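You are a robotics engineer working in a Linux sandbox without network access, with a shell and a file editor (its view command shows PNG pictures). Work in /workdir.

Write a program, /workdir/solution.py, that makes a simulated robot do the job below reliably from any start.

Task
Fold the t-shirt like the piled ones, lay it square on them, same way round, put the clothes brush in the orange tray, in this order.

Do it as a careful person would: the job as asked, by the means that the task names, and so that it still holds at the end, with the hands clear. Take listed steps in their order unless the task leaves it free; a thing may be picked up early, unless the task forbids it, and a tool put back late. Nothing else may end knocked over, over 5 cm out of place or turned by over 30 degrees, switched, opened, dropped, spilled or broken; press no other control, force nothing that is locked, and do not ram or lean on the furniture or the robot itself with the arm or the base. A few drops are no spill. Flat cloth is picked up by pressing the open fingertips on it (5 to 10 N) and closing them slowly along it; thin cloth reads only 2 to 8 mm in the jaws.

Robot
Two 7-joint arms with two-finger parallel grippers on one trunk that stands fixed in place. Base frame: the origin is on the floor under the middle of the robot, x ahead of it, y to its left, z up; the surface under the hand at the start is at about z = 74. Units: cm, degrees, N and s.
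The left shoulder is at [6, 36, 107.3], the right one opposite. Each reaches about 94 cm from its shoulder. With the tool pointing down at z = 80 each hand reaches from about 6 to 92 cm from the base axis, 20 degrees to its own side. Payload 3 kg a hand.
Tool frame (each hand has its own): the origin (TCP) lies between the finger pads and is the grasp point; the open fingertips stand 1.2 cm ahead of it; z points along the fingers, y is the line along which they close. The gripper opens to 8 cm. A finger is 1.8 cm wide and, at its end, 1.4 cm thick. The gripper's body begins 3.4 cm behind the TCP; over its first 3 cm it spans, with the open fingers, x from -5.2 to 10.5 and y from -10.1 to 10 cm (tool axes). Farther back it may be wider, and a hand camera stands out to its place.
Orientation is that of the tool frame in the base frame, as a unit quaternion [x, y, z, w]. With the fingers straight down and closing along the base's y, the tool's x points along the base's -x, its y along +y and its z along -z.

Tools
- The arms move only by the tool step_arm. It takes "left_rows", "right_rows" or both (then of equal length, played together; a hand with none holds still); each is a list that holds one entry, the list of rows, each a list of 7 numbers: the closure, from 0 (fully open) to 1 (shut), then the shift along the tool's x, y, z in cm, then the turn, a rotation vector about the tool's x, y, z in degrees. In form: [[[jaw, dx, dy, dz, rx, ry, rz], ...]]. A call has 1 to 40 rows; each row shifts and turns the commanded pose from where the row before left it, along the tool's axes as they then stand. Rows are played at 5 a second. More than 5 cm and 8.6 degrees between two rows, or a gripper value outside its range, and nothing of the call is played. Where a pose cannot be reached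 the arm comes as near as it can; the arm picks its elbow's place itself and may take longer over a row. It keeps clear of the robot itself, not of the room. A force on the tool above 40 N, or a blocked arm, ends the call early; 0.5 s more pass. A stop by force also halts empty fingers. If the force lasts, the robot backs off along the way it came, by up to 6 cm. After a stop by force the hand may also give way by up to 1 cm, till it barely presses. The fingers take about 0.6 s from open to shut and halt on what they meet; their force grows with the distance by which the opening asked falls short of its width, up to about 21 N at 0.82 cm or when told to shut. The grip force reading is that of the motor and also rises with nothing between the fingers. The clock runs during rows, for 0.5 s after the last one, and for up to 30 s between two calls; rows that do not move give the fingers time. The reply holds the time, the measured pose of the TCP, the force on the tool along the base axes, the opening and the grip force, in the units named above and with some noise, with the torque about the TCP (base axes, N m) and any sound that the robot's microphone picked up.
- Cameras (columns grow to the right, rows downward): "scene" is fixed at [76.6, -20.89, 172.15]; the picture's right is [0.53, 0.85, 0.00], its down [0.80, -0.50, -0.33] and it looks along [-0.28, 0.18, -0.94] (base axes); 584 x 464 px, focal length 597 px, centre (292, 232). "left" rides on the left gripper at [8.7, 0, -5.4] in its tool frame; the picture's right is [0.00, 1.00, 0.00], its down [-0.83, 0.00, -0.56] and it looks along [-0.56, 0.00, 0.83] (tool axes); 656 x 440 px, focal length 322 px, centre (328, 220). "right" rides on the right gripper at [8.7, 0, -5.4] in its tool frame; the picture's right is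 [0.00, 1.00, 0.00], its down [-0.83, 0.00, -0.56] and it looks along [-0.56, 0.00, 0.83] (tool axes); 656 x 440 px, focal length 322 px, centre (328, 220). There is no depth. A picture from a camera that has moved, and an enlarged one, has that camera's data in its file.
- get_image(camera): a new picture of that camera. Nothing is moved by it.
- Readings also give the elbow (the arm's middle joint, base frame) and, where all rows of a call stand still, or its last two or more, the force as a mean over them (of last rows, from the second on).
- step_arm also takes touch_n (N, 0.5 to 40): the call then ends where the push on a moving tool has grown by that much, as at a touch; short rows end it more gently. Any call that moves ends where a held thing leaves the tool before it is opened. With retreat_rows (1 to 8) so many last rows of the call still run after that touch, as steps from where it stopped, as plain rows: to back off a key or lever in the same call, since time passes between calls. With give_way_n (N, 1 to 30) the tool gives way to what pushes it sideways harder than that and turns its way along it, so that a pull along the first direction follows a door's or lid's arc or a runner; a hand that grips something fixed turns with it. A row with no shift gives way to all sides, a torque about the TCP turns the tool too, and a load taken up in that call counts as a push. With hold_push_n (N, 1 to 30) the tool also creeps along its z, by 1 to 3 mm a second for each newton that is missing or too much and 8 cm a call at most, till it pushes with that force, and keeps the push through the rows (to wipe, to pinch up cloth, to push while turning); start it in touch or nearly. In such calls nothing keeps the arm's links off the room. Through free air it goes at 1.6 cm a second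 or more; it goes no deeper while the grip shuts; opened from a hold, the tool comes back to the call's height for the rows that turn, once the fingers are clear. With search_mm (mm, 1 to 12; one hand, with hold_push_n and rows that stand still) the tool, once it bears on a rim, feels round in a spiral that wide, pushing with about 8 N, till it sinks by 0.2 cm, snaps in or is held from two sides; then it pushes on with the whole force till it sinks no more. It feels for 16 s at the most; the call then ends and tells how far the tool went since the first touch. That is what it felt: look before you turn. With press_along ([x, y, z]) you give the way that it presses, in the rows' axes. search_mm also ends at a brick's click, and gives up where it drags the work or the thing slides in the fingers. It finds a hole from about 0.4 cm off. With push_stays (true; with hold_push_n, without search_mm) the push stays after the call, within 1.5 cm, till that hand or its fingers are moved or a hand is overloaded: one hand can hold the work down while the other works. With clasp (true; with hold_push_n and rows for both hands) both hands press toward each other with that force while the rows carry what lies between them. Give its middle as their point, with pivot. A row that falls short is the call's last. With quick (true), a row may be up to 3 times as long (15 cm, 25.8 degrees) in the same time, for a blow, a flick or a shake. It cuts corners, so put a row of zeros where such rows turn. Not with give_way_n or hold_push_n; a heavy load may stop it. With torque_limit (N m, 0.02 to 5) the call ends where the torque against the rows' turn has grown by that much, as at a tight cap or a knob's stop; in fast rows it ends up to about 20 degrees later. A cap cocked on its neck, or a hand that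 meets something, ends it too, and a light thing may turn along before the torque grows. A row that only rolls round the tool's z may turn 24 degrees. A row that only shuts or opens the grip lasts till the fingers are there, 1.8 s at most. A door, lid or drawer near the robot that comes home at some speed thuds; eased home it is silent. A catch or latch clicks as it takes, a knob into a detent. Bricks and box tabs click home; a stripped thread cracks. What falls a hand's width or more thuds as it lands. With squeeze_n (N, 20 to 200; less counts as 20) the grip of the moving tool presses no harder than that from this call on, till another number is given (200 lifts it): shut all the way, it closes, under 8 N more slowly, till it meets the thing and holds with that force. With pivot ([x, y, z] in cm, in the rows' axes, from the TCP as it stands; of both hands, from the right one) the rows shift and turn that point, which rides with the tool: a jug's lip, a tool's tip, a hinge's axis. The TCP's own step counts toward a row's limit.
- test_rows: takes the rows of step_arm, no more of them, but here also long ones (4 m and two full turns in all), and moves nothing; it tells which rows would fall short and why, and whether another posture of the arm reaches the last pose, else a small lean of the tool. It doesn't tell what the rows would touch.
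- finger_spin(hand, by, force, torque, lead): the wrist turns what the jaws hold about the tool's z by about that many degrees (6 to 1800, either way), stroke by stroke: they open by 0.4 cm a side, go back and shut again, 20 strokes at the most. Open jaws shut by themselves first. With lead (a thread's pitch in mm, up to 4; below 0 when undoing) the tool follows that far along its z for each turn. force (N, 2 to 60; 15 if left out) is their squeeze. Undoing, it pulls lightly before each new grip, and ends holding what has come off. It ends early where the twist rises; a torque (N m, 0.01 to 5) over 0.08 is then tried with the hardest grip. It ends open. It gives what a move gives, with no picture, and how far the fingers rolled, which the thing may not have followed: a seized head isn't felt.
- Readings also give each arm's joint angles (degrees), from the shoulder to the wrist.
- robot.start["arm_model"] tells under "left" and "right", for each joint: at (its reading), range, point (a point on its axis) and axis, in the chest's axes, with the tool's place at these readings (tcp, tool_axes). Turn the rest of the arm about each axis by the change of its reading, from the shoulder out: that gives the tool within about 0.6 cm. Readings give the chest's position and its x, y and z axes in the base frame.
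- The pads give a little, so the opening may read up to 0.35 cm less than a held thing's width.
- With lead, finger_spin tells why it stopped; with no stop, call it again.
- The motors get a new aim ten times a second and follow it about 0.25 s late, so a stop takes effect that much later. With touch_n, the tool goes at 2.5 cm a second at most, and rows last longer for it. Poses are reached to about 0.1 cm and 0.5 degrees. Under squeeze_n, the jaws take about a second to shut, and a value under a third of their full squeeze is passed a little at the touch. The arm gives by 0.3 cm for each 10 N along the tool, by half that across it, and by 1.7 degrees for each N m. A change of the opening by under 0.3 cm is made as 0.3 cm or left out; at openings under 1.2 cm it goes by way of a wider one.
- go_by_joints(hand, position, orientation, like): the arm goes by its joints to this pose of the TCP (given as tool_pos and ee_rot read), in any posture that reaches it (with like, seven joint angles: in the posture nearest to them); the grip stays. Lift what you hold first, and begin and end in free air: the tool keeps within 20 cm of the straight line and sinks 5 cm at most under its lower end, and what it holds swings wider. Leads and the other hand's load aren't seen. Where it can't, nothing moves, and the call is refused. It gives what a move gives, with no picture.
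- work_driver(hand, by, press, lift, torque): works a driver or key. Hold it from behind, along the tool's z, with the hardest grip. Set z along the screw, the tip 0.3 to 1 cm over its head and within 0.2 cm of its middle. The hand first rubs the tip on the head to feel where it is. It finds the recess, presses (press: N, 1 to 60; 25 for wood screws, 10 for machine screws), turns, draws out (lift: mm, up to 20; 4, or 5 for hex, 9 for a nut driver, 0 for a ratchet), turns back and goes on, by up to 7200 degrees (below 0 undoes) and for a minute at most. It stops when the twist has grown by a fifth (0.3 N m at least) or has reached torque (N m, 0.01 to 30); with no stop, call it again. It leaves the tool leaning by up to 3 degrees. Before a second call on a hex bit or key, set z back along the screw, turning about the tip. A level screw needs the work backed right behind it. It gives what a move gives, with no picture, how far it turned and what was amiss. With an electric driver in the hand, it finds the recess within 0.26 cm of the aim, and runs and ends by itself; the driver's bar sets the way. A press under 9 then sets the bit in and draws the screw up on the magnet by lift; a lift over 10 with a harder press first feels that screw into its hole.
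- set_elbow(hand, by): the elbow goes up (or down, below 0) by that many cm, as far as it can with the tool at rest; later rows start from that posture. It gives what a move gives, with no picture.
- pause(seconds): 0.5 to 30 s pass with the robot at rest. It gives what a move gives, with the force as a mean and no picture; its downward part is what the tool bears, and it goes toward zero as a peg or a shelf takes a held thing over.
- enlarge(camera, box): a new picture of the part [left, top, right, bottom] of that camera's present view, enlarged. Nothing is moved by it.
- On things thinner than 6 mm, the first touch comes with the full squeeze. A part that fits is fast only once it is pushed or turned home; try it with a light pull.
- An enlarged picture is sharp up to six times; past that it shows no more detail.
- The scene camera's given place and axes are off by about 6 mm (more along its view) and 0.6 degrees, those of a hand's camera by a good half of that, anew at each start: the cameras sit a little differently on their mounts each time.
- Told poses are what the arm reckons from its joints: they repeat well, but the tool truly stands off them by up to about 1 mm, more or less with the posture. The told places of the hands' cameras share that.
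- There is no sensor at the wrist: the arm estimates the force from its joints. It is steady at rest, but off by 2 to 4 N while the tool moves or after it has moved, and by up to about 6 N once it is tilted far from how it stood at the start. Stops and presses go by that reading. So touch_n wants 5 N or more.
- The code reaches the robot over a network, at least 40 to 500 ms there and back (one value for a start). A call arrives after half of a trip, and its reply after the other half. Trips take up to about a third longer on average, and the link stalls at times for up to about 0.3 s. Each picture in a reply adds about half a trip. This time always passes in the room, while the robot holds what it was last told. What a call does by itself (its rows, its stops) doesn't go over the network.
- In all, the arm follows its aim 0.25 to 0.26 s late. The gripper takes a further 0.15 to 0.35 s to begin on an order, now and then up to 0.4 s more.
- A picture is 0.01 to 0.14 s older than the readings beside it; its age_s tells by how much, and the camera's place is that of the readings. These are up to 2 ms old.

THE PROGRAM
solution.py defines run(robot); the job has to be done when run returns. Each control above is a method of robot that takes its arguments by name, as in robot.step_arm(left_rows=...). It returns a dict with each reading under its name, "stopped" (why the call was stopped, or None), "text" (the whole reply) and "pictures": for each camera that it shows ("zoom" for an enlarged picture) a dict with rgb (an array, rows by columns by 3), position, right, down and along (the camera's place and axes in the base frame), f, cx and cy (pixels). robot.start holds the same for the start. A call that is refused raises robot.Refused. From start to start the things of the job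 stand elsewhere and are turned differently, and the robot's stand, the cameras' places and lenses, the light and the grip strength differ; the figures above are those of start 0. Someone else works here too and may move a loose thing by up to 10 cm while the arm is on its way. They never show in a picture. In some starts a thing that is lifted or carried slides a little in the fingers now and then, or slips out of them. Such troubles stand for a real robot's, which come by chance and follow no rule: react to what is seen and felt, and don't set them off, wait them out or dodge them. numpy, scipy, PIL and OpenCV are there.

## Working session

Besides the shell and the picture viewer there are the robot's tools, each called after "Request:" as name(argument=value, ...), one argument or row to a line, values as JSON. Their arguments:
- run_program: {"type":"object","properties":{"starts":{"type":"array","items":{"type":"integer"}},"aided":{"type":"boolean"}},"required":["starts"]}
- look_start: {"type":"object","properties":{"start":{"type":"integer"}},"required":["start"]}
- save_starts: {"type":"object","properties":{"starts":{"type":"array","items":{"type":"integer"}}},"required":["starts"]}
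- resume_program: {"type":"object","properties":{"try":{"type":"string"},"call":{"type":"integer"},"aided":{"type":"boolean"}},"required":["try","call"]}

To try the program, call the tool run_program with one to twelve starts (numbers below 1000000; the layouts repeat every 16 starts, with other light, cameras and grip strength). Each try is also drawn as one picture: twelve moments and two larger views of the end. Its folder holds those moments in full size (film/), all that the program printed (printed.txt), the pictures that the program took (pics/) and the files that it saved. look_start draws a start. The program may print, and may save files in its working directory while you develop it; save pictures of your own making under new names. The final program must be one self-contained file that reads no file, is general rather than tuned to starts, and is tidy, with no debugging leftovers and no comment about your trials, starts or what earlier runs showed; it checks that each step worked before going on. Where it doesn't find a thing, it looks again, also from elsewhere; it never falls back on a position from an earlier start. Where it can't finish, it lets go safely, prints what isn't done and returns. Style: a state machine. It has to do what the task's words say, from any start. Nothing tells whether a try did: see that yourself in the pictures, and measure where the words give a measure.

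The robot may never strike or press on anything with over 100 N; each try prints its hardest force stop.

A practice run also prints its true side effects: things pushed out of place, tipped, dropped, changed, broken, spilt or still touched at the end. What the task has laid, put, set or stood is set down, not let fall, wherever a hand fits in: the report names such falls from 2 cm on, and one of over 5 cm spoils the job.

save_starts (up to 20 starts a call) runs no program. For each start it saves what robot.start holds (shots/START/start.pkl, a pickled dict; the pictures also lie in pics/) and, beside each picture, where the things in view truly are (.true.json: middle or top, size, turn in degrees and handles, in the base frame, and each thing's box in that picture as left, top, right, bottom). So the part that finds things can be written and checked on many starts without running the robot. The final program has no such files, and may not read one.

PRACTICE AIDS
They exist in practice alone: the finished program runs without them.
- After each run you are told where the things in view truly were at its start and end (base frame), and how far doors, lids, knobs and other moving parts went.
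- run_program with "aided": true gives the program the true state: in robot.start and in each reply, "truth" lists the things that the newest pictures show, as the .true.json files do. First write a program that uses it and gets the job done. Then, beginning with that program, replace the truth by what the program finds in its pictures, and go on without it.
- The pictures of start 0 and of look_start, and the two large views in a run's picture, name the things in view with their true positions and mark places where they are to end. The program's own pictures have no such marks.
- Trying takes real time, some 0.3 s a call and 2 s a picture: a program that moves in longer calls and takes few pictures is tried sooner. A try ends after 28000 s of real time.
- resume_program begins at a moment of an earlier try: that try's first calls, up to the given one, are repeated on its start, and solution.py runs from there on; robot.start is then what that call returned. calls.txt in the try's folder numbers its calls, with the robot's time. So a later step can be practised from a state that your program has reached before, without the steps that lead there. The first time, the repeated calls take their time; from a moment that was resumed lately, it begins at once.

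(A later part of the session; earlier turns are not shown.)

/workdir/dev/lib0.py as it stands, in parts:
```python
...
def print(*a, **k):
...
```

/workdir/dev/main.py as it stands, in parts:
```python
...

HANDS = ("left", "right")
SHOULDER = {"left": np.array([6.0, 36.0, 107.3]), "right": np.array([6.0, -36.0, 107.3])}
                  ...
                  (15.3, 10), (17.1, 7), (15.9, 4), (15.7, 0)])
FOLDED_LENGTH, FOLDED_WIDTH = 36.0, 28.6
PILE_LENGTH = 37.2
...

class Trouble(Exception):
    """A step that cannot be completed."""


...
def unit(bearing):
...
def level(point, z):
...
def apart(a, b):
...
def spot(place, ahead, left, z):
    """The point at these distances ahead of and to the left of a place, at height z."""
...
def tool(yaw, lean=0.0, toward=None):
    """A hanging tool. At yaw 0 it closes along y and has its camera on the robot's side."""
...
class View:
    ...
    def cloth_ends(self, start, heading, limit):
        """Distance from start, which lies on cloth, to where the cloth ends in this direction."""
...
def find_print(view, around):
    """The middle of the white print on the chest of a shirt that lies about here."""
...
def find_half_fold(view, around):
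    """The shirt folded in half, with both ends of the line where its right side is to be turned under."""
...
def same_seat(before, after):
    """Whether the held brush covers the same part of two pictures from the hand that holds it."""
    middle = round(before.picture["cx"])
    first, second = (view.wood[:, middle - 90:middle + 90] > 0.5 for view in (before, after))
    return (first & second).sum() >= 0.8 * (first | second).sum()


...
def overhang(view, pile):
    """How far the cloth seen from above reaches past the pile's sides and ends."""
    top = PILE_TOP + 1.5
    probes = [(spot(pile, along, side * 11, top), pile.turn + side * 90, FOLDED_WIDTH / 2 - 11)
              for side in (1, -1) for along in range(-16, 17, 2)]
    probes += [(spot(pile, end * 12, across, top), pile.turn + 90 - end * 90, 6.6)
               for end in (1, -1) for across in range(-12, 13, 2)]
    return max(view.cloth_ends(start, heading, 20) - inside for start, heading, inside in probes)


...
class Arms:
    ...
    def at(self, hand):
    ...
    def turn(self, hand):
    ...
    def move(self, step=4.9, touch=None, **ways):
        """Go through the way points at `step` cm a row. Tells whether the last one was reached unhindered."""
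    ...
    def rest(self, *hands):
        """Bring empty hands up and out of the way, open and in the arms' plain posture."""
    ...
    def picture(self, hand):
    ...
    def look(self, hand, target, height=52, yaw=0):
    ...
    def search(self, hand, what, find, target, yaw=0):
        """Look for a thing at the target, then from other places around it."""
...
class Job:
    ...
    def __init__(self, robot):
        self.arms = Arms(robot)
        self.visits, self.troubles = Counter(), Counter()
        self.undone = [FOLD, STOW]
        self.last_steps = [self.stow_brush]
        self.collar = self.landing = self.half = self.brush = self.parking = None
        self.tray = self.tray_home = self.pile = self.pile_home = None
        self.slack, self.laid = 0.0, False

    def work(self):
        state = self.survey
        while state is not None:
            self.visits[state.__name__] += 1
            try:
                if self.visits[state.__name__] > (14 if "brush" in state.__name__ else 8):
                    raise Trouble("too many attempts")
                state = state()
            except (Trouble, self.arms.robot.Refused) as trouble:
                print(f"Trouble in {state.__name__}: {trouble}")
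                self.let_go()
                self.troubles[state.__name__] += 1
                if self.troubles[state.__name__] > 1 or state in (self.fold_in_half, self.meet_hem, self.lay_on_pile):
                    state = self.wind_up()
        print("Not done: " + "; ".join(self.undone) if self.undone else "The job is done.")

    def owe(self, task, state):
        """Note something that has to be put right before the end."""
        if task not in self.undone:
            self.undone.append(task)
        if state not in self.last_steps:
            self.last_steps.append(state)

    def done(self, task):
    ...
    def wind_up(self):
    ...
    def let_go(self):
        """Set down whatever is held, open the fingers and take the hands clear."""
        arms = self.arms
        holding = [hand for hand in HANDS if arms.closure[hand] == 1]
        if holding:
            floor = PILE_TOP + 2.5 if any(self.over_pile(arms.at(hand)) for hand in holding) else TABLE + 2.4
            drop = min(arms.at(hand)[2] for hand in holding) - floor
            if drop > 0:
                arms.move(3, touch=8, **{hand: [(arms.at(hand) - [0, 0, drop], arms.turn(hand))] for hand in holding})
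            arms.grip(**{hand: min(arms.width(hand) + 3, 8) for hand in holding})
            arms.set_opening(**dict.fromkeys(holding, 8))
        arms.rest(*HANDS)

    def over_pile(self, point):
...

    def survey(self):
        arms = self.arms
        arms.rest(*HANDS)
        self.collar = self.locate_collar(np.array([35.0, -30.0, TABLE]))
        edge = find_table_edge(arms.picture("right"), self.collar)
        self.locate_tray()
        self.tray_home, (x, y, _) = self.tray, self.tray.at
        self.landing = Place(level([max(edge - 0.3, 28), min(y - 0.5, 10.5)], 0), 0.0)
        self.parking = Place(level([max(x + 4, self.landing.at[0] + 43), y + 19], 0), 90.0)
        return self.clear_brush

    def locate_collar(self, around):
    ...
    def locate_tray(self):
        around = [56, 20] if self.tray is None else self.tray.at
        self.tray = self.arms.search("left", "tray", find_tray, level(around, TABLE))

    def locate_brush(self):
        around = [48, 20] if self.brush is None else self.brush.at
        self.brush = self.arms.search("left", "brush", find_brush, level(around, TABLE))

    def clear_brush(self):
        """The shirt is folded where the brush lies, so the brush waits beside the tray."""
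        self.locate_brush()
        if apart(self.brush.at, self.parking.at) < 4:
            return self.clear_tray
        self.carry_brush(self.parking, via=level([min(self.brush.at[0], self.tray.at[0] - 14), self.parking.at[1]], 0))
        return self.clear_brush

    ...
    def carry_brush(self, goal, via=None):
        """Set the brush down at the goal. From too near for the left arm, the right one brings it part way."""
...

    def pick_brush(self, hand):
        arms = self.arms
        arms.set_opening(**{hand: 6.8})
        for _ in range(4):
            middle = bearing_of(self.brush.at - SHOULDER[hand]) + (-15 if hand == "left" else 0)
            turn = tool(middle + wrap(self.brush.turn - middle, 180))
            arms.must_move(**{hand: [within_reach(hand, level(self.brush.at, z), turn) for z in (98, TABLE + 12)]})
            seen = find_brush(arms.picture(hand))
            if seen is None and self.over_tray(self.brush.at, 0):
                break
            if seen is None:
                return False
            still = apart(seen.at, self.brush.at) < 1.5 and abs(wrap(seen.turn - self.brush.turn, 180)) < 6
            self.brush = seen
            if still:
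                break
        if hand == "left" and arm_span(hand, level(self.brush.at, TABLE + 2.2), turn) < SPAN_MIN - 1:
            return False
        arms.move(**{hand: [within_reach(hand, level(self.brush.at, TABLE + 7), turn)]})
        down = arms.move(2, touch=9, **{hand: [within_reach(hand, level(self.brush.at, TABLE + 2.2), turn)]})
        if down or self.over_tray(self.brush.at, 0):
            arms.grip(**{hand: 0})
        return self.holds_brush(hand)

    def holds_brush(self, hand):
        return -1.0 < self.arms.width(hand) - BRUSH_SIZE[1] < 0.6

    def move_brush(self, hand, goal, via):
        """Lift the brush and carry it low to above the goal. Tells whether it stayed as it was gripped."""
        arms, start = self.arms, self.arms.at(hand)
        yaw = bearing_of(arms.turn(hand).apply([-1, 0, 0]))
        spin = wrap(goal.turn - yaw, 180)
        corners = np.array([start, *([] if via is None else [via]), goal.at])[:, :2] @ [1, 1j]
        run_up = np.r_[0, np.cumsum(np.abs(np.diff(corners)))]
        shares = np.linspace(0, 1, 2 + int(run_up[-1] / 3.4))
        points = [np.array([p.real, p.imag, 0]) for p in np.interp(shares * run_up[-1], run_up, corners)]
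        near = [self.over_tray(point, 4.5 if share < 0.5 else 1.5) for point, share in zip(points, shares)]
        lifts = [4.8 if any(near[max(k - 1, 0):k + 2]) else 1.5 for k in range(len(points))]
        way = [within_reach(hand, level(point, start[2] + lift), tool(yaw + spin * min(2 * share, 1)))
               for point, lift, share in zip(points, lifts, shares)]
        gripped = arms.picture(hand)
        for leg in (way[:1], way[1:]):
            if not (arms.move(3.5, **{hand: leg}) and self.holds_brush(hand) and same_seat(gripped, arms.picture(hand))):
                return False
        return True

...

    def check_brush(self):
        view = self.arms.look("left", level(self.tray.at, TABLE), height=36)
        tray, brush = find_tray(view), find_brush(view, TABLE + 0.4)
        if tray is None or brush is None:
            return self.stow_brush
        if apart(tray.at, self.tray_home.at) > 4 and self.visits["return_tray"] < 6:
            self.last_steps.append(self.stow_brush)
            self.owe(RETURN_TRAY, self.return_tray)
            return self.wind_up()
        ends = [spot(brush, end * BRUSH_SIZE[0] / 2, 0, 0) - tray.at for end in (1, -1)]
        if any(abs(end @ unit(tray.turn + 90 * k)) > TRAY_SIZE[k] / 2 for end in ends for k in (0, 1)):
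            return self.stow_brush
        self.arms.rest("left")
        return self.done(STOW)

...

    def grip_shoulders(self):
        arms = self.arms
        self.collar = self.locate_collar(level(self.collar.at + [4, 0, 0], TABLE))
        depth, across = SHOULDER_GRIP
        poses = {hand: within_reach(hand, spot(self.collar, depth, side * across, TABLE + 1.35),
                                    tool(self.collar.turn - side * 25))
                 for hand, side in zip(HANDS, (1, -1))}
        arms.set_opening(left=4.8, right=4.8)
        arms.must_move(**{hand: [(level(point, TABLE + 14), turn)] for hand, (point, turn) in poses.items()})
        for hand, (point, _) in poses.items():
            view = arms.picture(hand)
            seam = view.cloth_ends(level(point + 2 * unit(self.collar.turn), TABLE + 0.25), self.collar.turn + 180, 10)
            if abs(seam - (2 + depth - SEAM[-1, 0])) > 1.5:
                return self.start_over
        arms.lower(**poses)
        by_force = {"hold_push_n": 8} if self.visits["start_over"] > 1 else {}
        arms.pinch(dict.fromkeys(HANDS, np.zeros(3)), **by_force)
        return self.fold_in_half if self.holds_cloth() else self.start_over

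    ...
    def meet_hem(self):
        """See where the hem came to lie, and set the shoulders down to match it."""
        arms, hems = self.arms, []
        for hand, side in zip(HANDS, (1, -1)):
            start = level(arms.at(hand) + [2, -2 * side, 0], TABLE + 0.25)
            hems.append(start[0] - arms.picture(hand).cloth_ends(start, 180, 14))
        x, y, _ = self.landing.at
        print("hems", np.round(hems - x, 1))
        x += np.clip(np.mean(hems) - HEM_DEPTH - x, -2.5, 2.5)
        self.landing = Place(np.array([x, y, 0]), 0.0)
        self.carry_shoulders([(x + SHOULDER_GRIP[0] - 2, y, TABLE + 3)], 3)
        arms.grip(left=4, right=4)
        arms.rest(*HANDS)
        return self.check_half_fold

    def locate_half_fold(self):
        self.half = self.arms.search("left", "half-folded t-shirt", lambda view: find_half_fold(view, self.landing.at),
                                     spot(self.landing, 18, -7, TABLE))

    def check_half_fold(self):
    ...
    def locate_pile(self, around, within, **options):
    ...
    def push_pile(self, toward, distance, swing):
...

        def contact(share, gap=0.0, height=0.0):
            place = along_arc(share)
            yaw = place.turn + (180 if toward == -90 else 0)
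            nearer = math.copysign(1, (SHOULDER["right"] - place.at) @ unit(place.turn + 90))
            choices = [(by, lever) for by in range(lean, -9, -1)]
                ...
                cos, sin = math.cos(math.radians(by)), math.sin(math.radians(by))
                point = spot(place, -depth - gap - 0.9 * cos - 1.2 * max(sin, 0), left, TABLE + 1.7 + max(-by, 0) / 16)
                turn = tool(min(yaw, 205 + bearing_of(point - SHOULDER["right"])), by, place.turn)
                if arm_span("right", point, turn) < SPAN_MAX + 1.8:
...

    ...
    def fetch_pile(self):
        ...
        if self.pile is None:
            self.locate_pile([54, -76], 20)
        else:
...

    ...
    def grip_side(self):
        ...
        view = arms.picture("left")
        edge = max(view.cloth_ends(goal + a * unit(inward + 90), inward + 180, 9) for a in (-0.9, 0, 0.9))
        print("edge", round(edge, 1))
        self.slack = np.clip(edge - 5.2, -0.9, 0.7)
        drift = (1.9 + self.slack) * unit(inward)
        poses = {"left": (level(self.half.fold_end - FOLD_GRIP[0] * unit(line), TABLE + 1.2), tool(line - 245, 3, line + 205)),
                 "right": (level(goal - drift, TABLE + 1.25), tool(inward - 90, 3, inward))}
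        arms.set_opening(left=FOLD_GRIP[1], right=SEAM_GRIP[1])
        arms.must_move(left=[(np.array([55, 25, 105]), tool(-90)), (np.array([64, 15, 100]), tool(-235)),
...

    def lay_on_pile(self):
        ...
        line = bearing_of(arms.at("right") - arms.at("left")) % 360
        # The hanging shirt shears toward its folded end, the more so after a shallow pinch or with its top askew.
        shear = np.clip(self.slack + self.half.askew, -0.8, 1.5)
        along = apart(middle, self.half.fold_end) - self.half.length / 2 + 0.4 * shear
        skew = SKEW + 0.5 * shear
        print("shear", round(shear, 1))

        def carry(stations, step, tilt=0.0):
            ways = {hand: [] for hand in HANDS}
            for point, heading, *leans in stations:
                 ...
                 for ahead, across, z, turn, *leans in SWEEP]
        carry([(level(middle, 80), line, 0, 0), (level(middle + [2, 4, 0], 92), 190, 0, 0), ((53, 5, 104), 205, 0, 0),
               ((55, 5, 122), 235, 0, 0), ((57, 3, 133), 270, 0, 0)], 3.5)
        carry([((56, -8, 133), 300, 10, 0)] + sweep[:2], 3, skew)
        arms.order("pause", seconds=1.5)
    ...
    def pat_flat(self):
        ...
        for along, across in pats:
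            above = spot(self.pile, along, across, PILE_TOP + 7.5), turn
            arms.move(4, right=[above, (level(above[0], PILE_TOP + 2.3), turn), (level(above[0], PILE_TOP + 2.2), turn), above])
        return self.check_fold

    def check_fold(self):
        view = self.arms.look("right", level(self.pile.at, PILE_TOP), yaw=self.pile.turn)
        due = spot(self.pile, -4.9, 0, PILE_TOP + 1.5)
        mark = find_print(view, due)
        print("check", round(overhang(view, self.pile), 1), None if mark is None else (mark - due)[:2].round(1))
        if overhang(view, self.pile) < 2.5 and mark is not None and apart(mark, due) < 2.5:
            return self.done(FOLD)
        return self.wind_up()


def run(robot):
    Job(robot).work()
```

View /workdir/tmp/a.png

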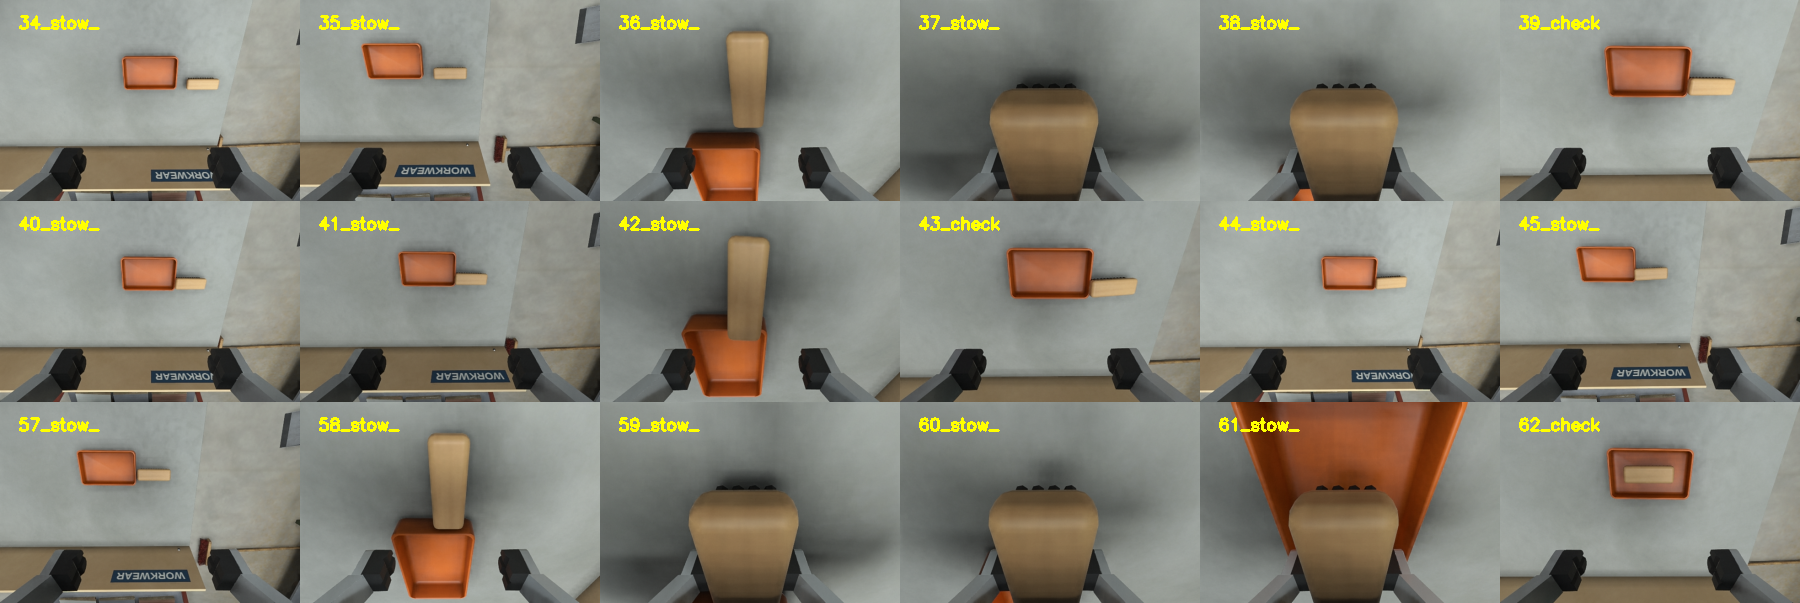

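```bash
cd /workdir/dev; python3 - <<'E'
s=open('main.py').read()
def rep(a,b,n=1):
    global s
    assert s.count(a)==n,(s.count(a),a)
    s=s.replace(a,b)

# constants
a=s.index('HANDS = (');b=s.index('class Trouble')
s=s[:a]+'''# The robot.
HANDS = ("left", "right")
SHOULDER = {"left": np.array([6.0, 36.0, 107.3]), "right": np.array([6.0, -36.0, 107.3])}
REST = {"left": np.array([46.0, 36.0, 106.0]), "right": np.array([46.0, -40.0, 106.0])}
REST_POSTURE = [0, -18, 0, 140, 0, 58, 0]
CAMERA_MOUNT = np.array([8.7, 0.0, -5.4])
SPAN_MIN, SPAN_MAX = 27.0, 69.0  # from shoulder to wrist

# The table, and the parts of it where the cameras begin to search.
TABLE = 74.0
LEFT_PART, MIDDLE_PART, RIGHT_PART = (np.array([x, y, TABLE]) for x, y in ((52, 20), (35, -30), (54, -76)))

# Half of the flat shirt's top edge, as (depth behind the collar's points, distance from the middle).
SEAM = np.array([(2.6, 0), (2.4, 3), (2.0, 5), (1.3, 6.5), (0, 7.8), (1.7, 9), (2.3, 10),
                 (4.0, 14), (5.7, 18), (6.6, 20), (7.85, 22)])
SHIRT_LENGTH, SHIRT_HALF_WIDTH = 68.5, 24.5
PRINT_DEPTH = 22.5  # from the collar's points to the middle of the print
# Half of a piled shirt's outline, as (distance toward the collar, distance from the middle).
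PILED = np.array([(-18.2, 0), (-18.2, 5), (-17.6, 12.5), (-16.5, 13.7), (13.5, 13.8), (14.7, 13),
                  (15.3, 10), (17.1, 7), (15.9, 4), (15.7, 0)])
PILE_LENGTH, PILE_WIDTH, PILE_TOP = 37.2, 28.6, TABLE + 5.9
BRUSH_SIZE = (11.0, 3.8, 3.6)
TRAY_SIZE = (18.0, 11.0, 3.5)

# Folding in half.
FOLDED_LENGTH = 36.0
SHOULDER_GRIP = (9.1, 22.0)  # depth behind the collar's points, distance from the middle
HEM_LANDING, HEM_DRAG, HEM_DEPTH = 5.4, 16.0, 5.6  # measured from where the collar is to lie

# Turning the sides under.
SIDE_FOLD = 12.2  # from the shirt's middle to the line along which it is held
SEAM_GRIP, FOLD_GRIP = (4.4, 8.0), (2.4, 6.0)  # distance from that line's end, opening of the fingers
STRETCH, SPREAD, SKEW = 1.0, 4.0, 1.5  # the held line: pull at each end, lean of the tools along it, its slope
# The sweep over the pile: shift toward its collars, distance from its right side, height over it,
# turn of the held line, and the lean of the left and right tools.
SWEEP = [(2.6, 23.0, 48.2, -30.0, 35, 0),
         (2.6, 15.0, 42.2, -1.0, 57, -8),
         (2.6, 12.0, 36.2, 0.0, 52, -4),
         (2.6, 2.1, 25.7, 0.0, 50, 10),
         (2.1, 8.8, 20.6, 0.0, 45, 20),
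         (1.2, 16.5, 12.5, -1.0, 40, 30),
         (0.4, 23.1, 6.0, -2.5, 40, 40),
         (0.1, 25.2, 3.5, -2.5, 40, 40)]
STATION_TURN, STATION_X = -3.5, (51.5, 54.0)  # how the pile stands when both arms can sweep over it
TOLERANCE = 2.5

FOLD, STOW = "fold the t-shirt neatly and lay it square on the pile", "put the brush in the tray"
RETURN_PILE, RETURN_TRAY = "put the pile back", "put the tray back"

Place = namedtuple("Place", "at turn")
HalfFold = namedtuple("HalfFold", "seam_end fold_end length askew")


'''+s[b:]
s=s.replace('FOLDED_WIDTH','PILE_WIDTH')

rep('''    return (first & second).sum() >= 0.8''','''    return (first & second).sum() >= 0.8''')
rep('''    return max(view.cloth_ends(start, heading, 20) - inside for start, heading, inside in probes)
''','''    return max(view.cloth_ends(start, heading, 20) - inside for start, heading, inside in probes)
''')
rep('''    probes += [(spot(pile, end * 12, across, top), pile.turn + 90 - end * 90, 6.6)''',
    '''    probes += [(spot(pile, end * 12, across, top), pile.turn + 90 - end * 90, PILE_LENGTH / 2 - 12)''')
rep('''        self.last_steps = [self.stow_brush]
''','''        self.last_steps = []
''')
rep('''        self.slack, self.laid = 0.0, False

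    def work(self):
        state = self.survey
        while state is not None:
            self.visits[state.__name__] += 1
            try:
                if self.visits[state.__name__] > (14 if "brush" in state.__name__ else 8):
                    raise Trouble("too many attempts")
                state = state()
            except (Trouble, self.arms.robot.Refused) as trouble:
                print(f"Trouble in {state.__name__}: {trouble}")
                self.let_go()
                self.troubles[state.__name__] += 1
                if self.troubles[state.__name__] > 1 or state in (self.fold_in_half, self.meet_hem, self.lay_on_pile):
                    state = self.wind_up()
''','''        self.shear, self.laid = 0.0, False

    def work(self):
        """Run the states. One in trouble lets go and has a second try, unless it was holding the shirt."""
        state = self.survey
        while state is not None:
            name = state.__name__
            self.visits[name] += 1
            try:
                if self.visits[name] > (14 if state in (self.clear_brush, self.stow_brush, self.check_brush) else 8):
                    raise Trouble("too many attempts")
                state = state()
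            except (Trouble, self.arms.robot.Refused) as trouble:
                print(f"Trouble in {name}: {trouble}")
                self.let_go()
                self.troubles[name] += 1
                if self.troubles[name] > 1 or state in (self.fold_in_half, self.meet_hem, self.lay_on_pile):
                    state = self.wind_up()
''')
rep('''        """Note something that has to be put right before the end."""''','''        """Note a task for the end, and the state that does it. The one noted last is done first."""''')
rep('''            floor = PILE_TOP + 2.5 if any(self.over_pile(arms.at(hand)) for hand in holding) else TABLE + 2.4
            drop = min(arms.at(hand)[2] for hand in holding) - floor
            if drop > 0:
                arms.move(3, touch=8, **{hand: [(arms.at(hand) - [0, 0, drop], arms.turn(hand))] for hand in holding})
''','''            floor = PILE_TOP + 2.5 if any(self.over_pile(arms.at(hand)) for hand in holding) else TABLE + 2.4
            drop = min(arms.at(hand)[2] for hand in holding) - floor
            if drop > 0:
                arms.move(3, touch=8, **{hand: [(arms.at(hand) - [0, 0, drop], arms.turn(hand))] for hand in holding})
''')
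rep('''    def survey(self):
        arms = self.arms
        arms.rest(*HANDS)
        self.collar = self.locate_collar(np.array([35.0, -30.0, TABLE]))
''','''    def survey(self):
        """Find the shirt and the tray, and choose where to fold the one and to park the brush."""
        arms = self.arms
        arms.rest(*HANDS)
        self.collar = self.locate_collar(MIDDLE_PART)
''')
rep('''        self.parking = Place(level([max(x + 4, self.landing.at[0] + 43), y + 19], 0), 90.0)
        return''','''        self.parking = Place(level([max(x + 4, self.landing.at[0] + 43), y + 19], 0), 90.0)
        self.owe(STOW, self.stow_brush)
        return''')
rep('around = [56, 20] if self.tray is None else self.tray.at','around = LEFT_PART if self.tray is None else self.tray.at')
rep('around = [48, 20] if self.brush is None else self.brush.at','around = LEFT_PART if self.brush is None else self.brush.at')
rep('''        self.carry_brush(self.parking, via=level([min(self.brush.at[0], self.tray.at[0] - 14), self.parking.at[1]], 0))
''','''        round_the_tray = level([min(self.brush.at[0], self.tray.at[0] - 14), self.parking.at[1]], 0)
        self.carry_brush(self.parking, via=round_the_tray)
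''')
rep('''    def pick_brush(self, hand):
''','''    def pick_brush(self, hand):
        """Look once more from close above, in case the brush has been moved, and grip it across its middle."""
''')
rep('''    def holds_brush(self, hand):
''','''    def holds_brush(self, hand):
        """Whether the jaws hold the brush, by its back or by the narrower bristles."""
''')
rep('''            if not (arms.move(3.5, **{hand: leg}) and self.holds_brush(hand) and same_seat(gripped, arms.picture(hand))):
                return False
''','''            if not arms.move(3.5, **{hand: leg}) or not self.holds_brush(hand):
                return False
            if not same_seat(gripped, arms.picture(hand)):
                return False
''')
rep('''    def check_brush(self):
''','''    def check_brush(self):
        """See that both ends of the brush are inside the tray, and that the tray is in its place."""
''')
rep('''            self.last_steps.append(self.stow_brush)
            self.owe(RETURN_TRAY''','''            self.owe(STOW, self.stow_brush)
            self.owe(RETURN_TRAY''')
rep('''    def grip_shoulders(self):
''','''    def grip_shoulders(self):
        """Pinch both shoulders, after a close look that the seams are still where they were seen."""
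''')
rep('''        print("hems", np.round(hems - x, 1))
''','')
rep('''    def locate_half_fold(self):
        self.half = self.arms.search("left", "half-folded t-shirt", lambda view: find_half_fold(view, self.landing.at),
                                     spot(self.landing, 18, -7, TABLE))
''','''    def locate_half_fold(self):
        self.half = self.arms.search("left", "half-folded t-shirt", lambda view: find_half_fold(view, self.landing.at),
                                     spot(self.landing, 18, -7, TABLE))
''')
rep('self.locate_pile([54, -76], 20)','self.locate_pile(RIGHT_PART, 20)')
rep('''        def contact(share, gap=0.0, height=0.0):
''','''        def contact(share, gap=0.0, height=0.0):
            """The pose that pushes at this share of the way, leaning less where the arm would fall short."""
''')
rep('''                point = spot(place, -depth - gap - 0.9 * cos - 1.2 * max(sin, 0), left, TABLE + 1.7 + max(-by, 0) / 16)
''','''                behind = depth + gap + 0.9 * cos + 1.2 * max(sin, 0)
                point = spot(place, -behind, left, TABLE + 1.7 + max(-by, 0) / 16)
''')
rep('''        edge = max(view.cloth_ends(goal + a * unit(inward + 90), inward + 180, 9) for a in (-0.9, 0, 0.9))
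        print("edge", round(edge, 1))
        self.slack = np.clip(edge - 5.2, -0.9, 0.7)
        drift = (1.9 + self.slack) * unit(inward)
        poses = {"left": (level(self.half.fold_end - FOLD_GRIP[0] * unit(line), TABLE + 1.2), tool(line - 245, 3, line + 205)),
                 "right": (level(goal - drift, TABLE + 1.25), tool(inward - 90, 3, inward))}
''','''        # The outer finger starts just off the shoulder seam, so that it gathers every layer.
        edge = max(view.cloth_ends(goal + a * unit(inward + 90), inward + 180, 9) for a in (-0.9, 0, 0.9))
        slack = np.clip(edge - 5.2, -0.9, 0.7)
        drift = (1.9 + slack) * unit(inward)
        # The hanging shirt shears toward its folded end, the more so after a shallow pinch or with its top askew.
        self.shear = np.clip(slack + self.half.askew, -0.8, 1.5)
        at_fold = self.half.fold_end - FOLD_GRIP[0] * unit(line)
        poses = {"left": (level(at_fold, TABLE + 1.2), tool(line - 245, 3, line + 205)),
                 "right": (level(goal - drift, TABLE + 1.25), tool(inward - 90, 3, inward))}
''')
rep('''        # The hanging shirt shears toward its folded end, the more so after a shallow pinch or with its top askew.
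        shear = np.clip(self.slack + self.half.askew, -0.8, 1.5)
        along = apart(middle, self.half.fold_end) - self.half.length / 2 + 0.4 * shear
        skew = SKEW + 0.5 * shear
        print("shear", round(shear, 1))

        def carry(stations, step, tilt=0.0):
''','''        along = apart(middle, self.half.fold_end) - self.half.length / 2 + 0.4 * self.shear
        skew = SKEW + 0.5 * self.shear

        def carry(stations, step, tilt=0.0):
            """Take the held line through stations of (middle, heading, left tool's lean, right tool's lean)."""
''')
rep('''        carry([(level(middle, 80), line, 0, 0), (level(middle + [2, 4, 0], 92), 190, 0, 0), ((53, 5, 104), 205, 0, 0),
               ((55, 5, 122), 235, 0, 0), ((57, 3, 133), 270, 0, 0)], 3.5)
''','''        carry([(level(middle, 80), line, 0, 0), (level(middle + [2, 4, 0], 92), 190, 0, 0),
               ((53, 5, 104), 205, 0, 0), ((55, 5, 122), 235, 0, 0), ((57, 3, 133), 270, 0, 0)], 3.5)
''')
rep('''            above = spot(self.pile, along, across, PILE_TOP + 7.5), turn
            arms.move(4, right=[above, (level(above[0], PILE_TOP + 2.3), turn), (level(above[0], PILE_TOP + 2.2), turn), above])
''','''            arms.move(4, right=[(spot(self.pile, along, across, PILE_TOP + z), turn) for z in (7.5, 2.3, 2.2, 7.5)])
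''')
a=s.index('    def check_fold(self):');b=s.index('def run(robot)')
s=s[:a]+'''    def check_fold(self):
        """See that the shirt keeps to the pile's edges, with its front on top and the same way round."""
        view = self.arms.look("right", level(self.pile.at, PILE_TOP), yaw=self.pile.turn)
        due = spot(self.pile, PILED[:, 0].max() + 1 - PRINT_DEPTH, 0, PILE_TOP + 1.5)
        mark, past = find_print(view, due), overhang(view, self.pile)
        if past > TOLERANCE:
            raise Trouble(f"the t-shirt reaches {past:.1f} cm past the pile's edge")
        if mark is None or apart(mark, due) > TOLERANCE:
            raise Trouble("the t-shirt's front is not in the middle of the pile")
        return self.done(FOLD)


'''+s[b:]
open('main.py','w').write(s)
E
awk 'length>120{print FILENAME": "FNR": "length}' main.py; grep -n "print(" main.py; python3 -m pyflakes main.py 2>&1 | head; python3 -c "import main"; wc -l main.py
```

```text
main.py: 733: 122
184:    def footprint(self, layer, x, y, heights):
208:        cloth = view.footprint(view.cloth, points.real, points.imag, heights).mean(-1)
233:def find_print(view, around):
236:    green, cloth = (view.footprint(layer, x, y, [around[2]]) for layer in (view.light[..., 1], view.cloth))
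253:    mark = find_print(view, level(around + [PRINT_DEPTH, 0, 0], TABLE + 0.9))
270:    mask = (view.footprint(layer, x, y, heights) > 0.5).astype(np.uint8)
273:    seen = (view.footprint(np.ones_like(layer), x, y, heights) > 0.5).astype(np.uint8)
303:    strip = np.array([view.footprint(view.light[..., c], x, y, [TABLE]) for c in range(3)])
478:                print(f"Trouble in {name}: {trouble}")
483:        print("Not done: " + "; ".join(self.undone) if self.undone else "The job is done.")
947:        mark, past = find_print(view, due), overhang(view, self.pile)
python3.13: No module named pyflakes
956 main.py
```

```bash
cd /workdir/dev; sed -n 728,736p main.py; ls ../runs/071_start14/pics | head -50 | tr '\n' ' '; ls ../runs/071_start14/film; sed -n 1,6p ../runs/071_start14/calls.txt | cut -c1-150; cat endview.py
```

```text
        upright = TABLE + FOLDED_LENGTH - depth + 3.7
        hem, fold = x + HEM_LANDING, x + FOLDED_LENGTH + 0.3
        lift = [(x0 + 1, y0, 90), (max(x0 + 3, 44), y0 + 0.27 * (y - y0), 115), (46, y0 + 0.62 * (y - y0), hanging + 2),
                (hem + 3, y, hanging + 5), (hem - 8, y, hanging + 5)]
        lay = [(hem - 6, y, hanging + 1), (hem + 3, y, hanging - 4), (hem + HEM_DRAG, y, hanging - 7.5),
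               (fold + 2, y, upright), (fold, y, upright - 3), (fold - 9, y, upright - 10), (x + depth + 2, y, TABLE + 7)]
        if not self.carry_shoulders(lift, 4):
            return self.start_over
        arms.order("pause", seconds=0.6)
000_left.json 000_left.png 000_right.json 000_right.png 000_scene.json 000_scene.png 005_right.json 005_right.png 006_right.json 006_right.png 008_left.json 008_left.png 010_left.json 010_left.png 013_left.json 013_left.png 018_left.json 018_left.png 020_left.json 020_left.png 022_left.json 022_left.png 029_left.json 029_left.png 031_left.json 031_left.png 039_left.json 039_left.png 042_right.json 042_right.png 045_left.json 045_left.png 046_right.json 046_right.png 056_left.json 056_left.png 057_right.json 057_right.png 065_left.json 065_left.png 068_right.json 068_right.png 080_right.json 080_right.png 092_right.json 092_right.png 096_left.json 096_left.png 097_left.json 097_left.png 00_0s.png
01_19s.png
02_42s.png
03_65s.png
04_86s.png
05_113s.png
06_134s.png
07_171s.png
08_204s.png
09_245s.png
10_307s.png
11_358s.png
1 2.0 s go_by_joints
2 4.0 s go_by_joints
3 6.0 s step_arm
4 6.1 s get_image
5 6.3 s get_image
6 7.9 s step_arm
import sys
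from viz import *
def endview(d,name='end',s=9):
    p=load(sorted(glob.glob(d+f'/snap_*_{name}_right.pkl'))[-1])
    b=[t for t in p['truth'] if t['name'].startswith('folded')]
    import re
    m=re.findall(r'half \S+ pile \[(\S+), (\S+)\] (\S+)',open(d+'/log.txt').read()) if name!='back' else re.findall(r'final \[(\S+), (\S+)\] (\S+)',open(d+'/log.txt').read())
    C=np.array(b[0]['centre'] if b else [float(m[-1][0]),float(m[-1][1]),0]); t=np.radians(b[0]['yaw']+90 if b else float(m[-1][2]))
    xr=(C[0]-24,C[0]+24); yr=(C[1]-20,C[1]+20)
    im=ortho(p,81.5,xr,yr,s,grid=False)
    im=np.clip(im.astype(float)*(150/np.median(im[im.shape[0]//3:2*im.shape[0]//3,im.shape[1]//3:2*im.shape[1]//3,2])),0,255).astype(np.uint8)
    a=np.array([np.cos(t),np.sin(t)]); m=np.array([-a[1],a[0]])
    P=[C[:2]+i*18.6*a+j*14.3*m for i,j in ((1,1),(1,-1),(-1,-1),(-1,1))]
    cv2.polylines(im,[np.array([[(yr[1]-y)*s,(xr[1]-x)*s] for x,y in P],np.int32)],True,(0,255,0),1)
    sh=([t for t in p['truth'] if t['name'].startswith('purple')]+[dict(top_z=0,centre=[0,0,0])])[0]
    cv2.putText(im,f"{d.split('/')[-1]} top {sh['top_z']} mid {sh['centre'][2]}",(4,14),0,.45,(255,0,0),1)
    f=sorted(glob.glob(d+f'/snap_*_{name}side_left.pkl'))
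    if f:
        q=load(f[-1]); w=im.shape[1]; us=np.linspace(-24,24,w); zs=np.arange(89,73,-48/w)
        U,Z=np.meshgrid(us,zs); Pw=np.dstack([C[0]+13*m[0]-U*a[0],C[1]+13*m[1]-U*a[1],Z])
        uv=(proj(q,Pw)-.5).astype(np.float32); sd=cv2.remap(q['rgb'],uv[...,0],uv[...,1],cv2.INTER_CUBIC)
        sd=(255*(sd/255.)**0.7).astype(np.uint8)
        im=np.vstack([im,sd])
    return im
if __name__=='__main__':
    name=sys.argv[3] if len(sys.argv)>3 else 'end'
    ds=[d for r in sys.argv[1].split(',') for d in sorted(glob.glob(f'/workdir/runs/{int(r):03d}_*'),key=lambda d:int(d.split('start')[-1]))]
    cols=int(sys.argv[2])
    save('a',tile([endview(d,n,min(13,1300/cols/40)) for d in ds for n in name.split(',') if glob.glob(d+f'/snap_*_{n}_right.pkl')],cols))
```

```bash
cd /workdir/dev; python3 - <<'E'
s=open('main.py').read()
a='''               (fold + 2, y, upright), (fold, y, upright - 3), (fold - 9, y, upright - 10), (x + depth + 2, y, TABLE + 7)]
'''
b='''               (fold + 2, y, upright), (fold, y, upright - 3), (fold - 9, y, upright - 10),
               (x + depth + 2, y, TABLE + 7)]
'''
assert a in s; open('main.py','w').write(s.replace(a,b))
E
cp main.py main_v11.py; cp main.py ../solution.py; python3 -c "import main"
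```

```text
(no output)
```

Request:
run_program(
  starts=[208,209,210,211,212,213,214,215,216,217,218,219],
)

```text
start 208: the program ran to its end; ended at 519 s after 302 calls; force stops 0; side effects: crew tray was pushed out of place; picture: runs/073_start208/film.png
truly, at the start (base frame, cm): purple t-shirt middle [63.6, -33.6, 75.1], its own corners (two of the hem, then the upper outer ends) [[61.9, -19.8, 77.4], [93.6, -29.3, 74.2], [54.4, -3.1, 74.1], [64.2, -67.0, 74.1]], the middle of its top edge [42.0, -39.3, 74.2], 53% lying open; clothes brush middle [58.6, 3.3, 75.8], turned 172.0 degrees; crew tray top [77.0, 10.0, 74.4], turned -90.0 degrees; orange tray middle [77.0, 10.0, 75.7], turned -90.0 degrees
truly, at the end (base frame, cm): purple t-shirt middle [53.4, -85.4, 81.3], its own corners (two of the hem, then the upper outer ends) [[65.5, -78.3, 80.0], [64.1, -83.8, 80.3], [59.2, -83.7, 80.0], [60.3, -85.3, 82.2]], the middle of its top edge [71.5, -81.5, 80.0], 28% lying open; clothes brush middle [78.2, 11.5, 76.2], turned 58.0 degrees; crew tray top [78.4, 11.8, 74.4], turned -123.0 degrees
Trouble in return_tray: too many attempts
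Trouble in return_tray: too many attempts
Not done: put the tray back

start 209: the program ran to its end; ended at 336 s after 154 calls; force stops 1, the hardest at 40 N; side effects: none; picture: runs/073_start209/film.png
truly, at the start (base frame, cm): purple t-shirt middle [48.0, -17.5, 75.1], its own corners (two of the hem, then the upper outer ends) [[46.2, -3.7, 77.4], [77.9, -13.1, 74.2], [38.7, 12.9, 74.1], [48.8, -50.9, 74.1]], the middle of its top edge [26.4, -23.4, 74.2], 53% lying open; clothes brush middle [41.1, 28.7, 75.8], turned 164.0 degrees; crew tray top [62.0, 25.0, 74.4], turned -90.0 degrees; orange tray middle [62.0, 25.0, 75.7], turned -90.0 degrees
truly, at the end (base frame, cm): purple t-shirt middle [47.3, -73.1, 81.0], its own corners (two of the hem, then the upper outer ends) [[58.3, -64.7, 80.0], [59.7, -70.6, 80.0], [52.1, -70.9, 80.0], [53.1, -71.6, 80.7]], the middle of its top edge [64.9, -68.4, 80.0], 29% lying open; clothes brush middle [61.5, 24.0, 76.2], turned 90.0 degrees; crew tray top [61.8, 24.8, 74.4], turned -90.0 degrees; orange tray middle [61.8, 24.8, 75.7], turned -90.0 degrees; folded purple t-shirt middle [48.9, -72.3, 78.9], turned -76.0 degrees; folded purple t-shirt middle [48.8, -71.7, 76.9], turned -75.0 degrees; folded purple t-shirt middle [48.4, -72.2, 75.0], turned -77.0 degrees
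The job is done.

start 210: the program ran to its end; ended at 340 s after 154 calls; force stops 0; side effects: none; picture: runs/073_start210/film.png
truly, at the start (base frame, cm): purple t-shirt middle [61.8, -19.4, 75.1], its own corners (two of the hem, then the upper outer ends) [[60.0, -5.6, 77.4], [91.7, -15.1, 74.2], [52.6, 11.1, 74.1], [62.4, -52.8, 74.1]], the middle of its top edge [40.2, -25.2, 74.2], 53% lying open; clothes brush middle [63.0, 28.0, 75.8], turned -25.0 degrees; crew tray top [77.0, 25.0, 74.4], turned -90.0 degrees; orange tray middle [77.0, 25.0, 75.7], turned -90.0 degrees
truly, at the end (base frame, cm): purple t-shirt middle [55.6, -72.4, 81.2], its own corners (two of the hem, then the upper outer ends) [[69.6, -69.5, 80.3], [67.0, -73.3, 80.0], [61.4, -73.3, 80.0], [61.2, -75.8, 82.0]], the middle of its top edge [74.5, -74.7, 80.0], 28% lying open; clothes brush middle [75.9, 24.3, 76.2], turned -90.0 degrees; crew tray top [76.3, 25.0, 74.4], turned -90.0 degrees; folded purple t-shirt middle [58.2, -71.8, 78.9], turned -100.0 degrees; folded purple t-shirt middle [58.4, -71.4, 76.9], turned -99.0 degrees; orange tray middle [76.3, 25.0, 75.7], turned -90.0 degrees
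The job is done.

start 211: the program ran to its end; ended at 302 s after 153 calls; force stops 0; side effects: none; picture: runs/073_start211/film.png
truly, at the start (base frame, cm): purple t-shirt middle [63.1, -28.2, 75.1], its own corners (two of the hem, then the upper outer ends) [[61.2, -14.4, 77.4], [93.0, -23.7, 74.2], [53.7, 2.2, 74.1], [64.0, -61.6, 74.1]], the middle of its top edge [41.5, -34.2, 74.2], 53% lying open; clothes brush middle [47.3, 12.5, 75.8], turned -86.0 degrees; crew tray top [77.0, 15.0, 74.4], turned -90.0 degrees; orange tray middle [77.0, 15.0, 75.7], turned -90.0 degrees
truly, at the end (base frame, cm): purple t-shirt middle [54.3, -80.6, 81.4], its own corners (two of the hem, then the upper outer ends) [[69.1, -79.1, 81.3], [66.0, -82.5, 80.0], [58.3, -79.5, 80.0], [62.0, -85.0, 81.8]], the middle of its top edge [71.9, -82.4, 80.0], 26% lying open; clothes brush middle [75.7, 14.4, 76.2], turned -89.0 degrees; crew tray top [76.1, 14.9, 74.4], turned -90.0 degrees
The job is done.

start 212: the program ran to its end; ended at 290 s after 153 calls; force stops 0; side effects: none; picture: runs/073_start212/film.png
truly, at the start (base frame, cm): purple t-shirt middle [55.3, -23.1, 75.1], its own corners (two of the hem, then the upper outer ends) [[53.7, -9.2, 77.4], [85.3, -19.0, 74.2], [46.4, 7.5, 74.1], [55.7, -56.5, 74.1]], the middle of its top edge [33.6, -28.7, 74.2], 53% lying open; clothes brush middle [48.0, 19.1, 75.8], turned 22.0 degrees; crew tray top [72.0, 20.0, 74.4], turned -90.0 degrees; orange tray middle [72.0, 20.0, 75.7], turned -90.0 degrees
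truly, at the end (base frame, cm): purple t-shirt middle [51.3, -78.0, 81.2], its own corners (two of the hem, then the upper outer ends) [[63.9, -73.6, 80.7], [59.7, -75.0, 80.0], [57.9, -78.3, 80.0], [58.9, -80.2, 81.1]], the middle of its top edge [70.0, -76.8, 80.0], 29% lying open; clothes brush middle [72.3, 20.1, 76.2], turned 90.0 degrees; crew tray top [72.2, 19.9, 74.4], turned -90.0 degrees; orange tray middle [72.2, 19.9, 75.7], turned -90.0 degrees
The job is done.

start 213: the program ran to its end; ended at 298 s after 153 calls; force stops 0; side effects: none; picture: runs/073_start213/film.png
truly, at the start (base frame, cm): purple t-shirt middle [51.8, -19.4, 75.1], its own corners (two of the hem, then the upper outer ends) [[50.1, -5.6, 77.4], [81.7, -15.1, 74.2], [42.6, 11.1, 74.1], [52.4, -52.8, 74.1]], the middle of its top edge [30.2, -25.2, 74.2], 53% lying open; clothes brush middle [55.6, 33.0, 75.8], turned 79.0 degrees; crew tray top [67.0, 25.0, 74.4], turned -90.0 degrees; orange tray middle [67.0, 25.0, 75.7], turned -90.0 degrees
truly, at the end (base frame, cm): purple t-shirt middle [43.2, -71.4, 81.2], its own corners (two of the hem, then the upper outer ends) [[54.6, -68.1, 80.2], [52.4, -70.2, 80.1], [48.8, -69.1, 80.0], [49.9, -73.5, 82.0]], the middle of its top edge [62.2, -70.9, 80.0], 27% lying open; clothes brush middle [66.1, 24.4, 76.2], turned 90.0 degrees; crew tray top [66.6, 24.9, 74.4], turned -90.0 degrees; orange tray middle [66.6, 24.9, 75.7], turned -90.0 degrees; folded purple t-shirt middle [46.3, -69.8, 78.9], turned -88.0 degrees; folded purple t-shirt middle [46.4, -69.2, 76.9], turned -87.0 degrees; folded purple t-shirt middle [45.9, -69.7, 75.0], turned -89.0 degrees
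The job is done.

start 214: the program ran to its end; ended at 302 s after 153 calls; force stops 0; side effects: none; picture: runs/073_start214/film.png
truly, at the start (base frame, cm): purple t-shirt middle [56.8, -29.4, 75.1], its own corners (two of the hem, then the upper outer ends) [[55.1, -15.6, 77.4], [86.7, -25.1, 74.2], [47.6, 1.1, 74.1], [57.4, -62.8, 74.1]], the middle of its top edge [35.2, -35.2, 74.2], 53% lying open; clothes brush middle [46.6, 9.2, 75.8], turned -176.0 degrees; crew tray top [72.0, 15.0, 74.4], turned -90.0 degrees; orange tray middle [72.0, 15.0, 75.7], turned -90.0 degrees
truly, at the end (base frame, cm): purple t-shirt middle [53.9, -81.2, 81.1], its own corners (two of the hem, then the upper outer ends) [[66.8, -74.6, 80.3], [63.1, -79.5, 80.6], [58.3, -79.6, 80.0], [62.0, -82.2, 81.3]], the middle of its top edge [72.8, -79.5, 80.0], 28% lying open; clothes brush middle [72.2, 14.9, 76.2], turned -90.0 degrees; crew tray top [72.2, 14.9, 74.4], turned -90.0 degrees
The job is done.

start 215: the program ran to its end; ended at 373 s after 162 calls; force stops 0; side effects: none; picture: runs/073_start215/film.png
truly, at the start (base frame, cm): purple t-shirt middle [61.8, -24.4, 75.1], its own corners (two of the hem, then the upper outer ends) [[60.0, -10.6, 77.4], [91.7, -20.1, 74.2], [52.6, 6.1, 74.1], [62.4, -57.8, 74.1]], the middle of its top edge [40.2, -30.2, 74.2], 53% lying open; clothes brush middle [60.7, 17.6, 75.8], turned -176.0 degrees; crew tray top [77.0, 20.0, 74.4], turned -90.0 degrees; orange tray middle [77.0, 20.0, 75.7], turned -90.0 degrees
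truly, at the end (base frame, cm): purple t-shirt middle [64.3, -75.9, 81.1], its own corners (two of the hem, then the upper outer ends) [[78.5, -72.3, 80.1], [77.2, -73.7, 80.2], [68.8, -72.5, 80.0], [71.4, -78.2, 81.6]], the middle of its top edge [82.1, -74.5, 80.2], 27% lying open; clothes brush middle [76.7, 19.5, 76.2], turned -91.0 degrees; crew tray top [77.0, 19.9, 74.4], turned -90.0 degrees
The job is done.

start 216: the program ran to its end; ended at 289 s after 153 calls; force stops 0; side effects: none; picture: runs/073_start216/film.png
truly, at the start (base frame, cm): purple t-shirt middle [55.5, -27.8, 75.1], its own corners (two of the hem, then the upper outer ends) [[53.8, -14.0, 77.4], [85.5, -23.6, 74.2], [46.4, 2.7, 74.1], [56.0, -61.2, 74.1]], the middle of its top edge [33.9, -33.5, 74.2], 53% lying open; clothes brush middle [41.2, 13.8, 75.8], turned -49.0 degrees; crew tray top [72.0, 15.0, 74.4], turned -90.0 degrees; orange tray middle [72.0, 15.0, 75.7], turned -90.0 degrees
truly, at the end (base frame, cm): purple t-shirt middle [54.0, -81.4, 81.1], its own corners (two of the hem, then the upper outer ends) [[68.6, -74.7, 80.0], [67.0, -82.5, 80.0], [57.9, -80.6, 80.0], [62.1, -81.7, 81.0]], the middle of its top edge [71.8, -81.6, 80.0], 28% lying open; clothes brush middle [72.4, 15.2, 76.2], turned -90.0 degrees; crew tray top [72.3, 15.0, 74.4], turned -90.0 degrees
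The job is done.

start 217: the program ran to its end; ended at 335 s after 153 calls; force stops 0; side effects: none; picture: runs/073_start217/film.png
truly, at the start (base frame, cm): purple t-shirt middle [56.8, -19.4, 75.1], its own corners (two of the hem, then the upper outer ends) [[55.0, -5.6, 77.4], [86.7, -15.1, 74.2], [47.6, 11.1, 74.1], [57.4, -52.8, 74.1]], the middle of its top edge [35.2, -25.2, 74.2], 53% lying open; clothes brush middle [55.2, 24.8, 75.8], turned 75.0 degrees; crew tray top [72.0, 25.0, 74.4], turned -90.0 degrees; orange tray middle [72.0, 25.0, 75.7], turned -90.0 degrees
truly, at the end (base frame, cm): purple t-shirt middle [56.4, -74.0, 81.1], its own corners (two of the hem, then the upper outer ends) [[70.8, -66.5, 80.0], [68.3, -72.8, 80.0], [59.4, -73.0, 80.0], [64.8, -77.4, 81.5]], the middle of its top edge [74.0, -71.1, 80.0], 27% lying open; clothes brush middle [72.4, 25.5, 76.2], turned 90.0 degrees; crew tray top [72.4, 25.0, 74.4], turned -90.0 degrees; orange tray middle [72.4, 25.0, 75.7], turned -90.0 degrees; folded purple t-shirt middle [58.5, -72.0, 78.9], turned -81.0 degrees; folded purple t-shirt middle [58.5, -71.5, 76.9], turned -80.0 degrees
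The job is done.

start 218: the program ran to its end; ended at 291 s after 153 calls; force stops 0; side effects: none; picture: runs/073_start218/film.png
truly, at the start (base frame, cm): purple t-shirt middle [51.8, -14.4, 75.1], its own corners (two of the hem, then the upper outer ends) [[50.1, -0.6, 77.4], [81.7, -10.1, 74.2], [42.6, 16.1, 74.1], [52.4, -47.8, 74.1]], the middle of its top edge [30.2, -20.2, 74.2], 53% lying open; clothes brush middle [53.4, 28.4, 75.8], turned 71.0 degrees; crew tray top [67.0, 30.0, 74.4], turned -90.0 degrees; orange tray middle [67.0, 30.0, 75.7], turned -90.0 degrees
truly, at the end (base frame, cm): purple t-shirt middle [50.8, -67.3, 81.0], its own corners (two of the hem, then the upper outer ends) [[66.3, -63.4, 80.0], [63.2, -71.1, 80.0], [54.1, -68.4, 80.0], [58.3, -71.1, 81.0]], the middle of its top edge [68.4, -69.1, 80.0], 28% lying open; clothes brush middle [67.3, 30.2, 76.2], turned 90.0 degrees; crew tray top [67.2, 30.0, 74.4], turned -90.0 degrees; orange tray middle [67.2, 30.0, 75.7], turned -90.0 degrees; folded purple t-shirt middle [53.0, -66.2, 78.9], turned -98.0 degrees; folded purple t-shirt middle [53.1, -65.6, 76.9], turned -97.0 degrees; folded purple t-shirt middle [52.5, -66.1, 75.0], turned -99.0 degrees
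The job is done.

start 219: the program ran to its end; ended at 336 s after 153 calls; force stops 0; side effects: none; picture: runs/073_start219/film.png
truly, at the start (base frame, cm): purple t-shirt middle [46.8, -24.4, 75.1], its own corners (two of the hem, then the upper outer ends) [[45.0, -10.6, 77.4], [76.7, -20.1, 74.2], [37.6, 6.1, 74.1], [47.4, -57.8, 74.1]], the middle of its top edge [25.2, -30.2, 74.2], 53% lying open; clothes brush middle [38.0, 24.7, 75.8], turned 9.0 degrees; crew tray top [62.0, 20.0, 74.4], turned -90.0 degrees; orange tray middle [62.0, 20.0, 75.7], turned -90.0 degrees
truly, at the end (base frame, cm): purple t-shirt middle [48.6, -79.8, 81.3], its own corners (two of the hem, then the upper outer ends) [[60.4, -76.9, 80.2], [57.9, -78.9, 80.0], [55.9, -82.3, 80.0], [54.9, -84.0, 82.7]], the middle of its top edge [67.4, -78.5, 80.0], 27% lying open; clothes brush middle [62.5, 19.6, 76.2], turned 90.0 degrees; crew tray top [62.3, 20.0, 74.4], turned -90.0 degrees; orange tray middle [62.3, 20.0, 75.7], turned -90.0 degrees
The job is done.
```

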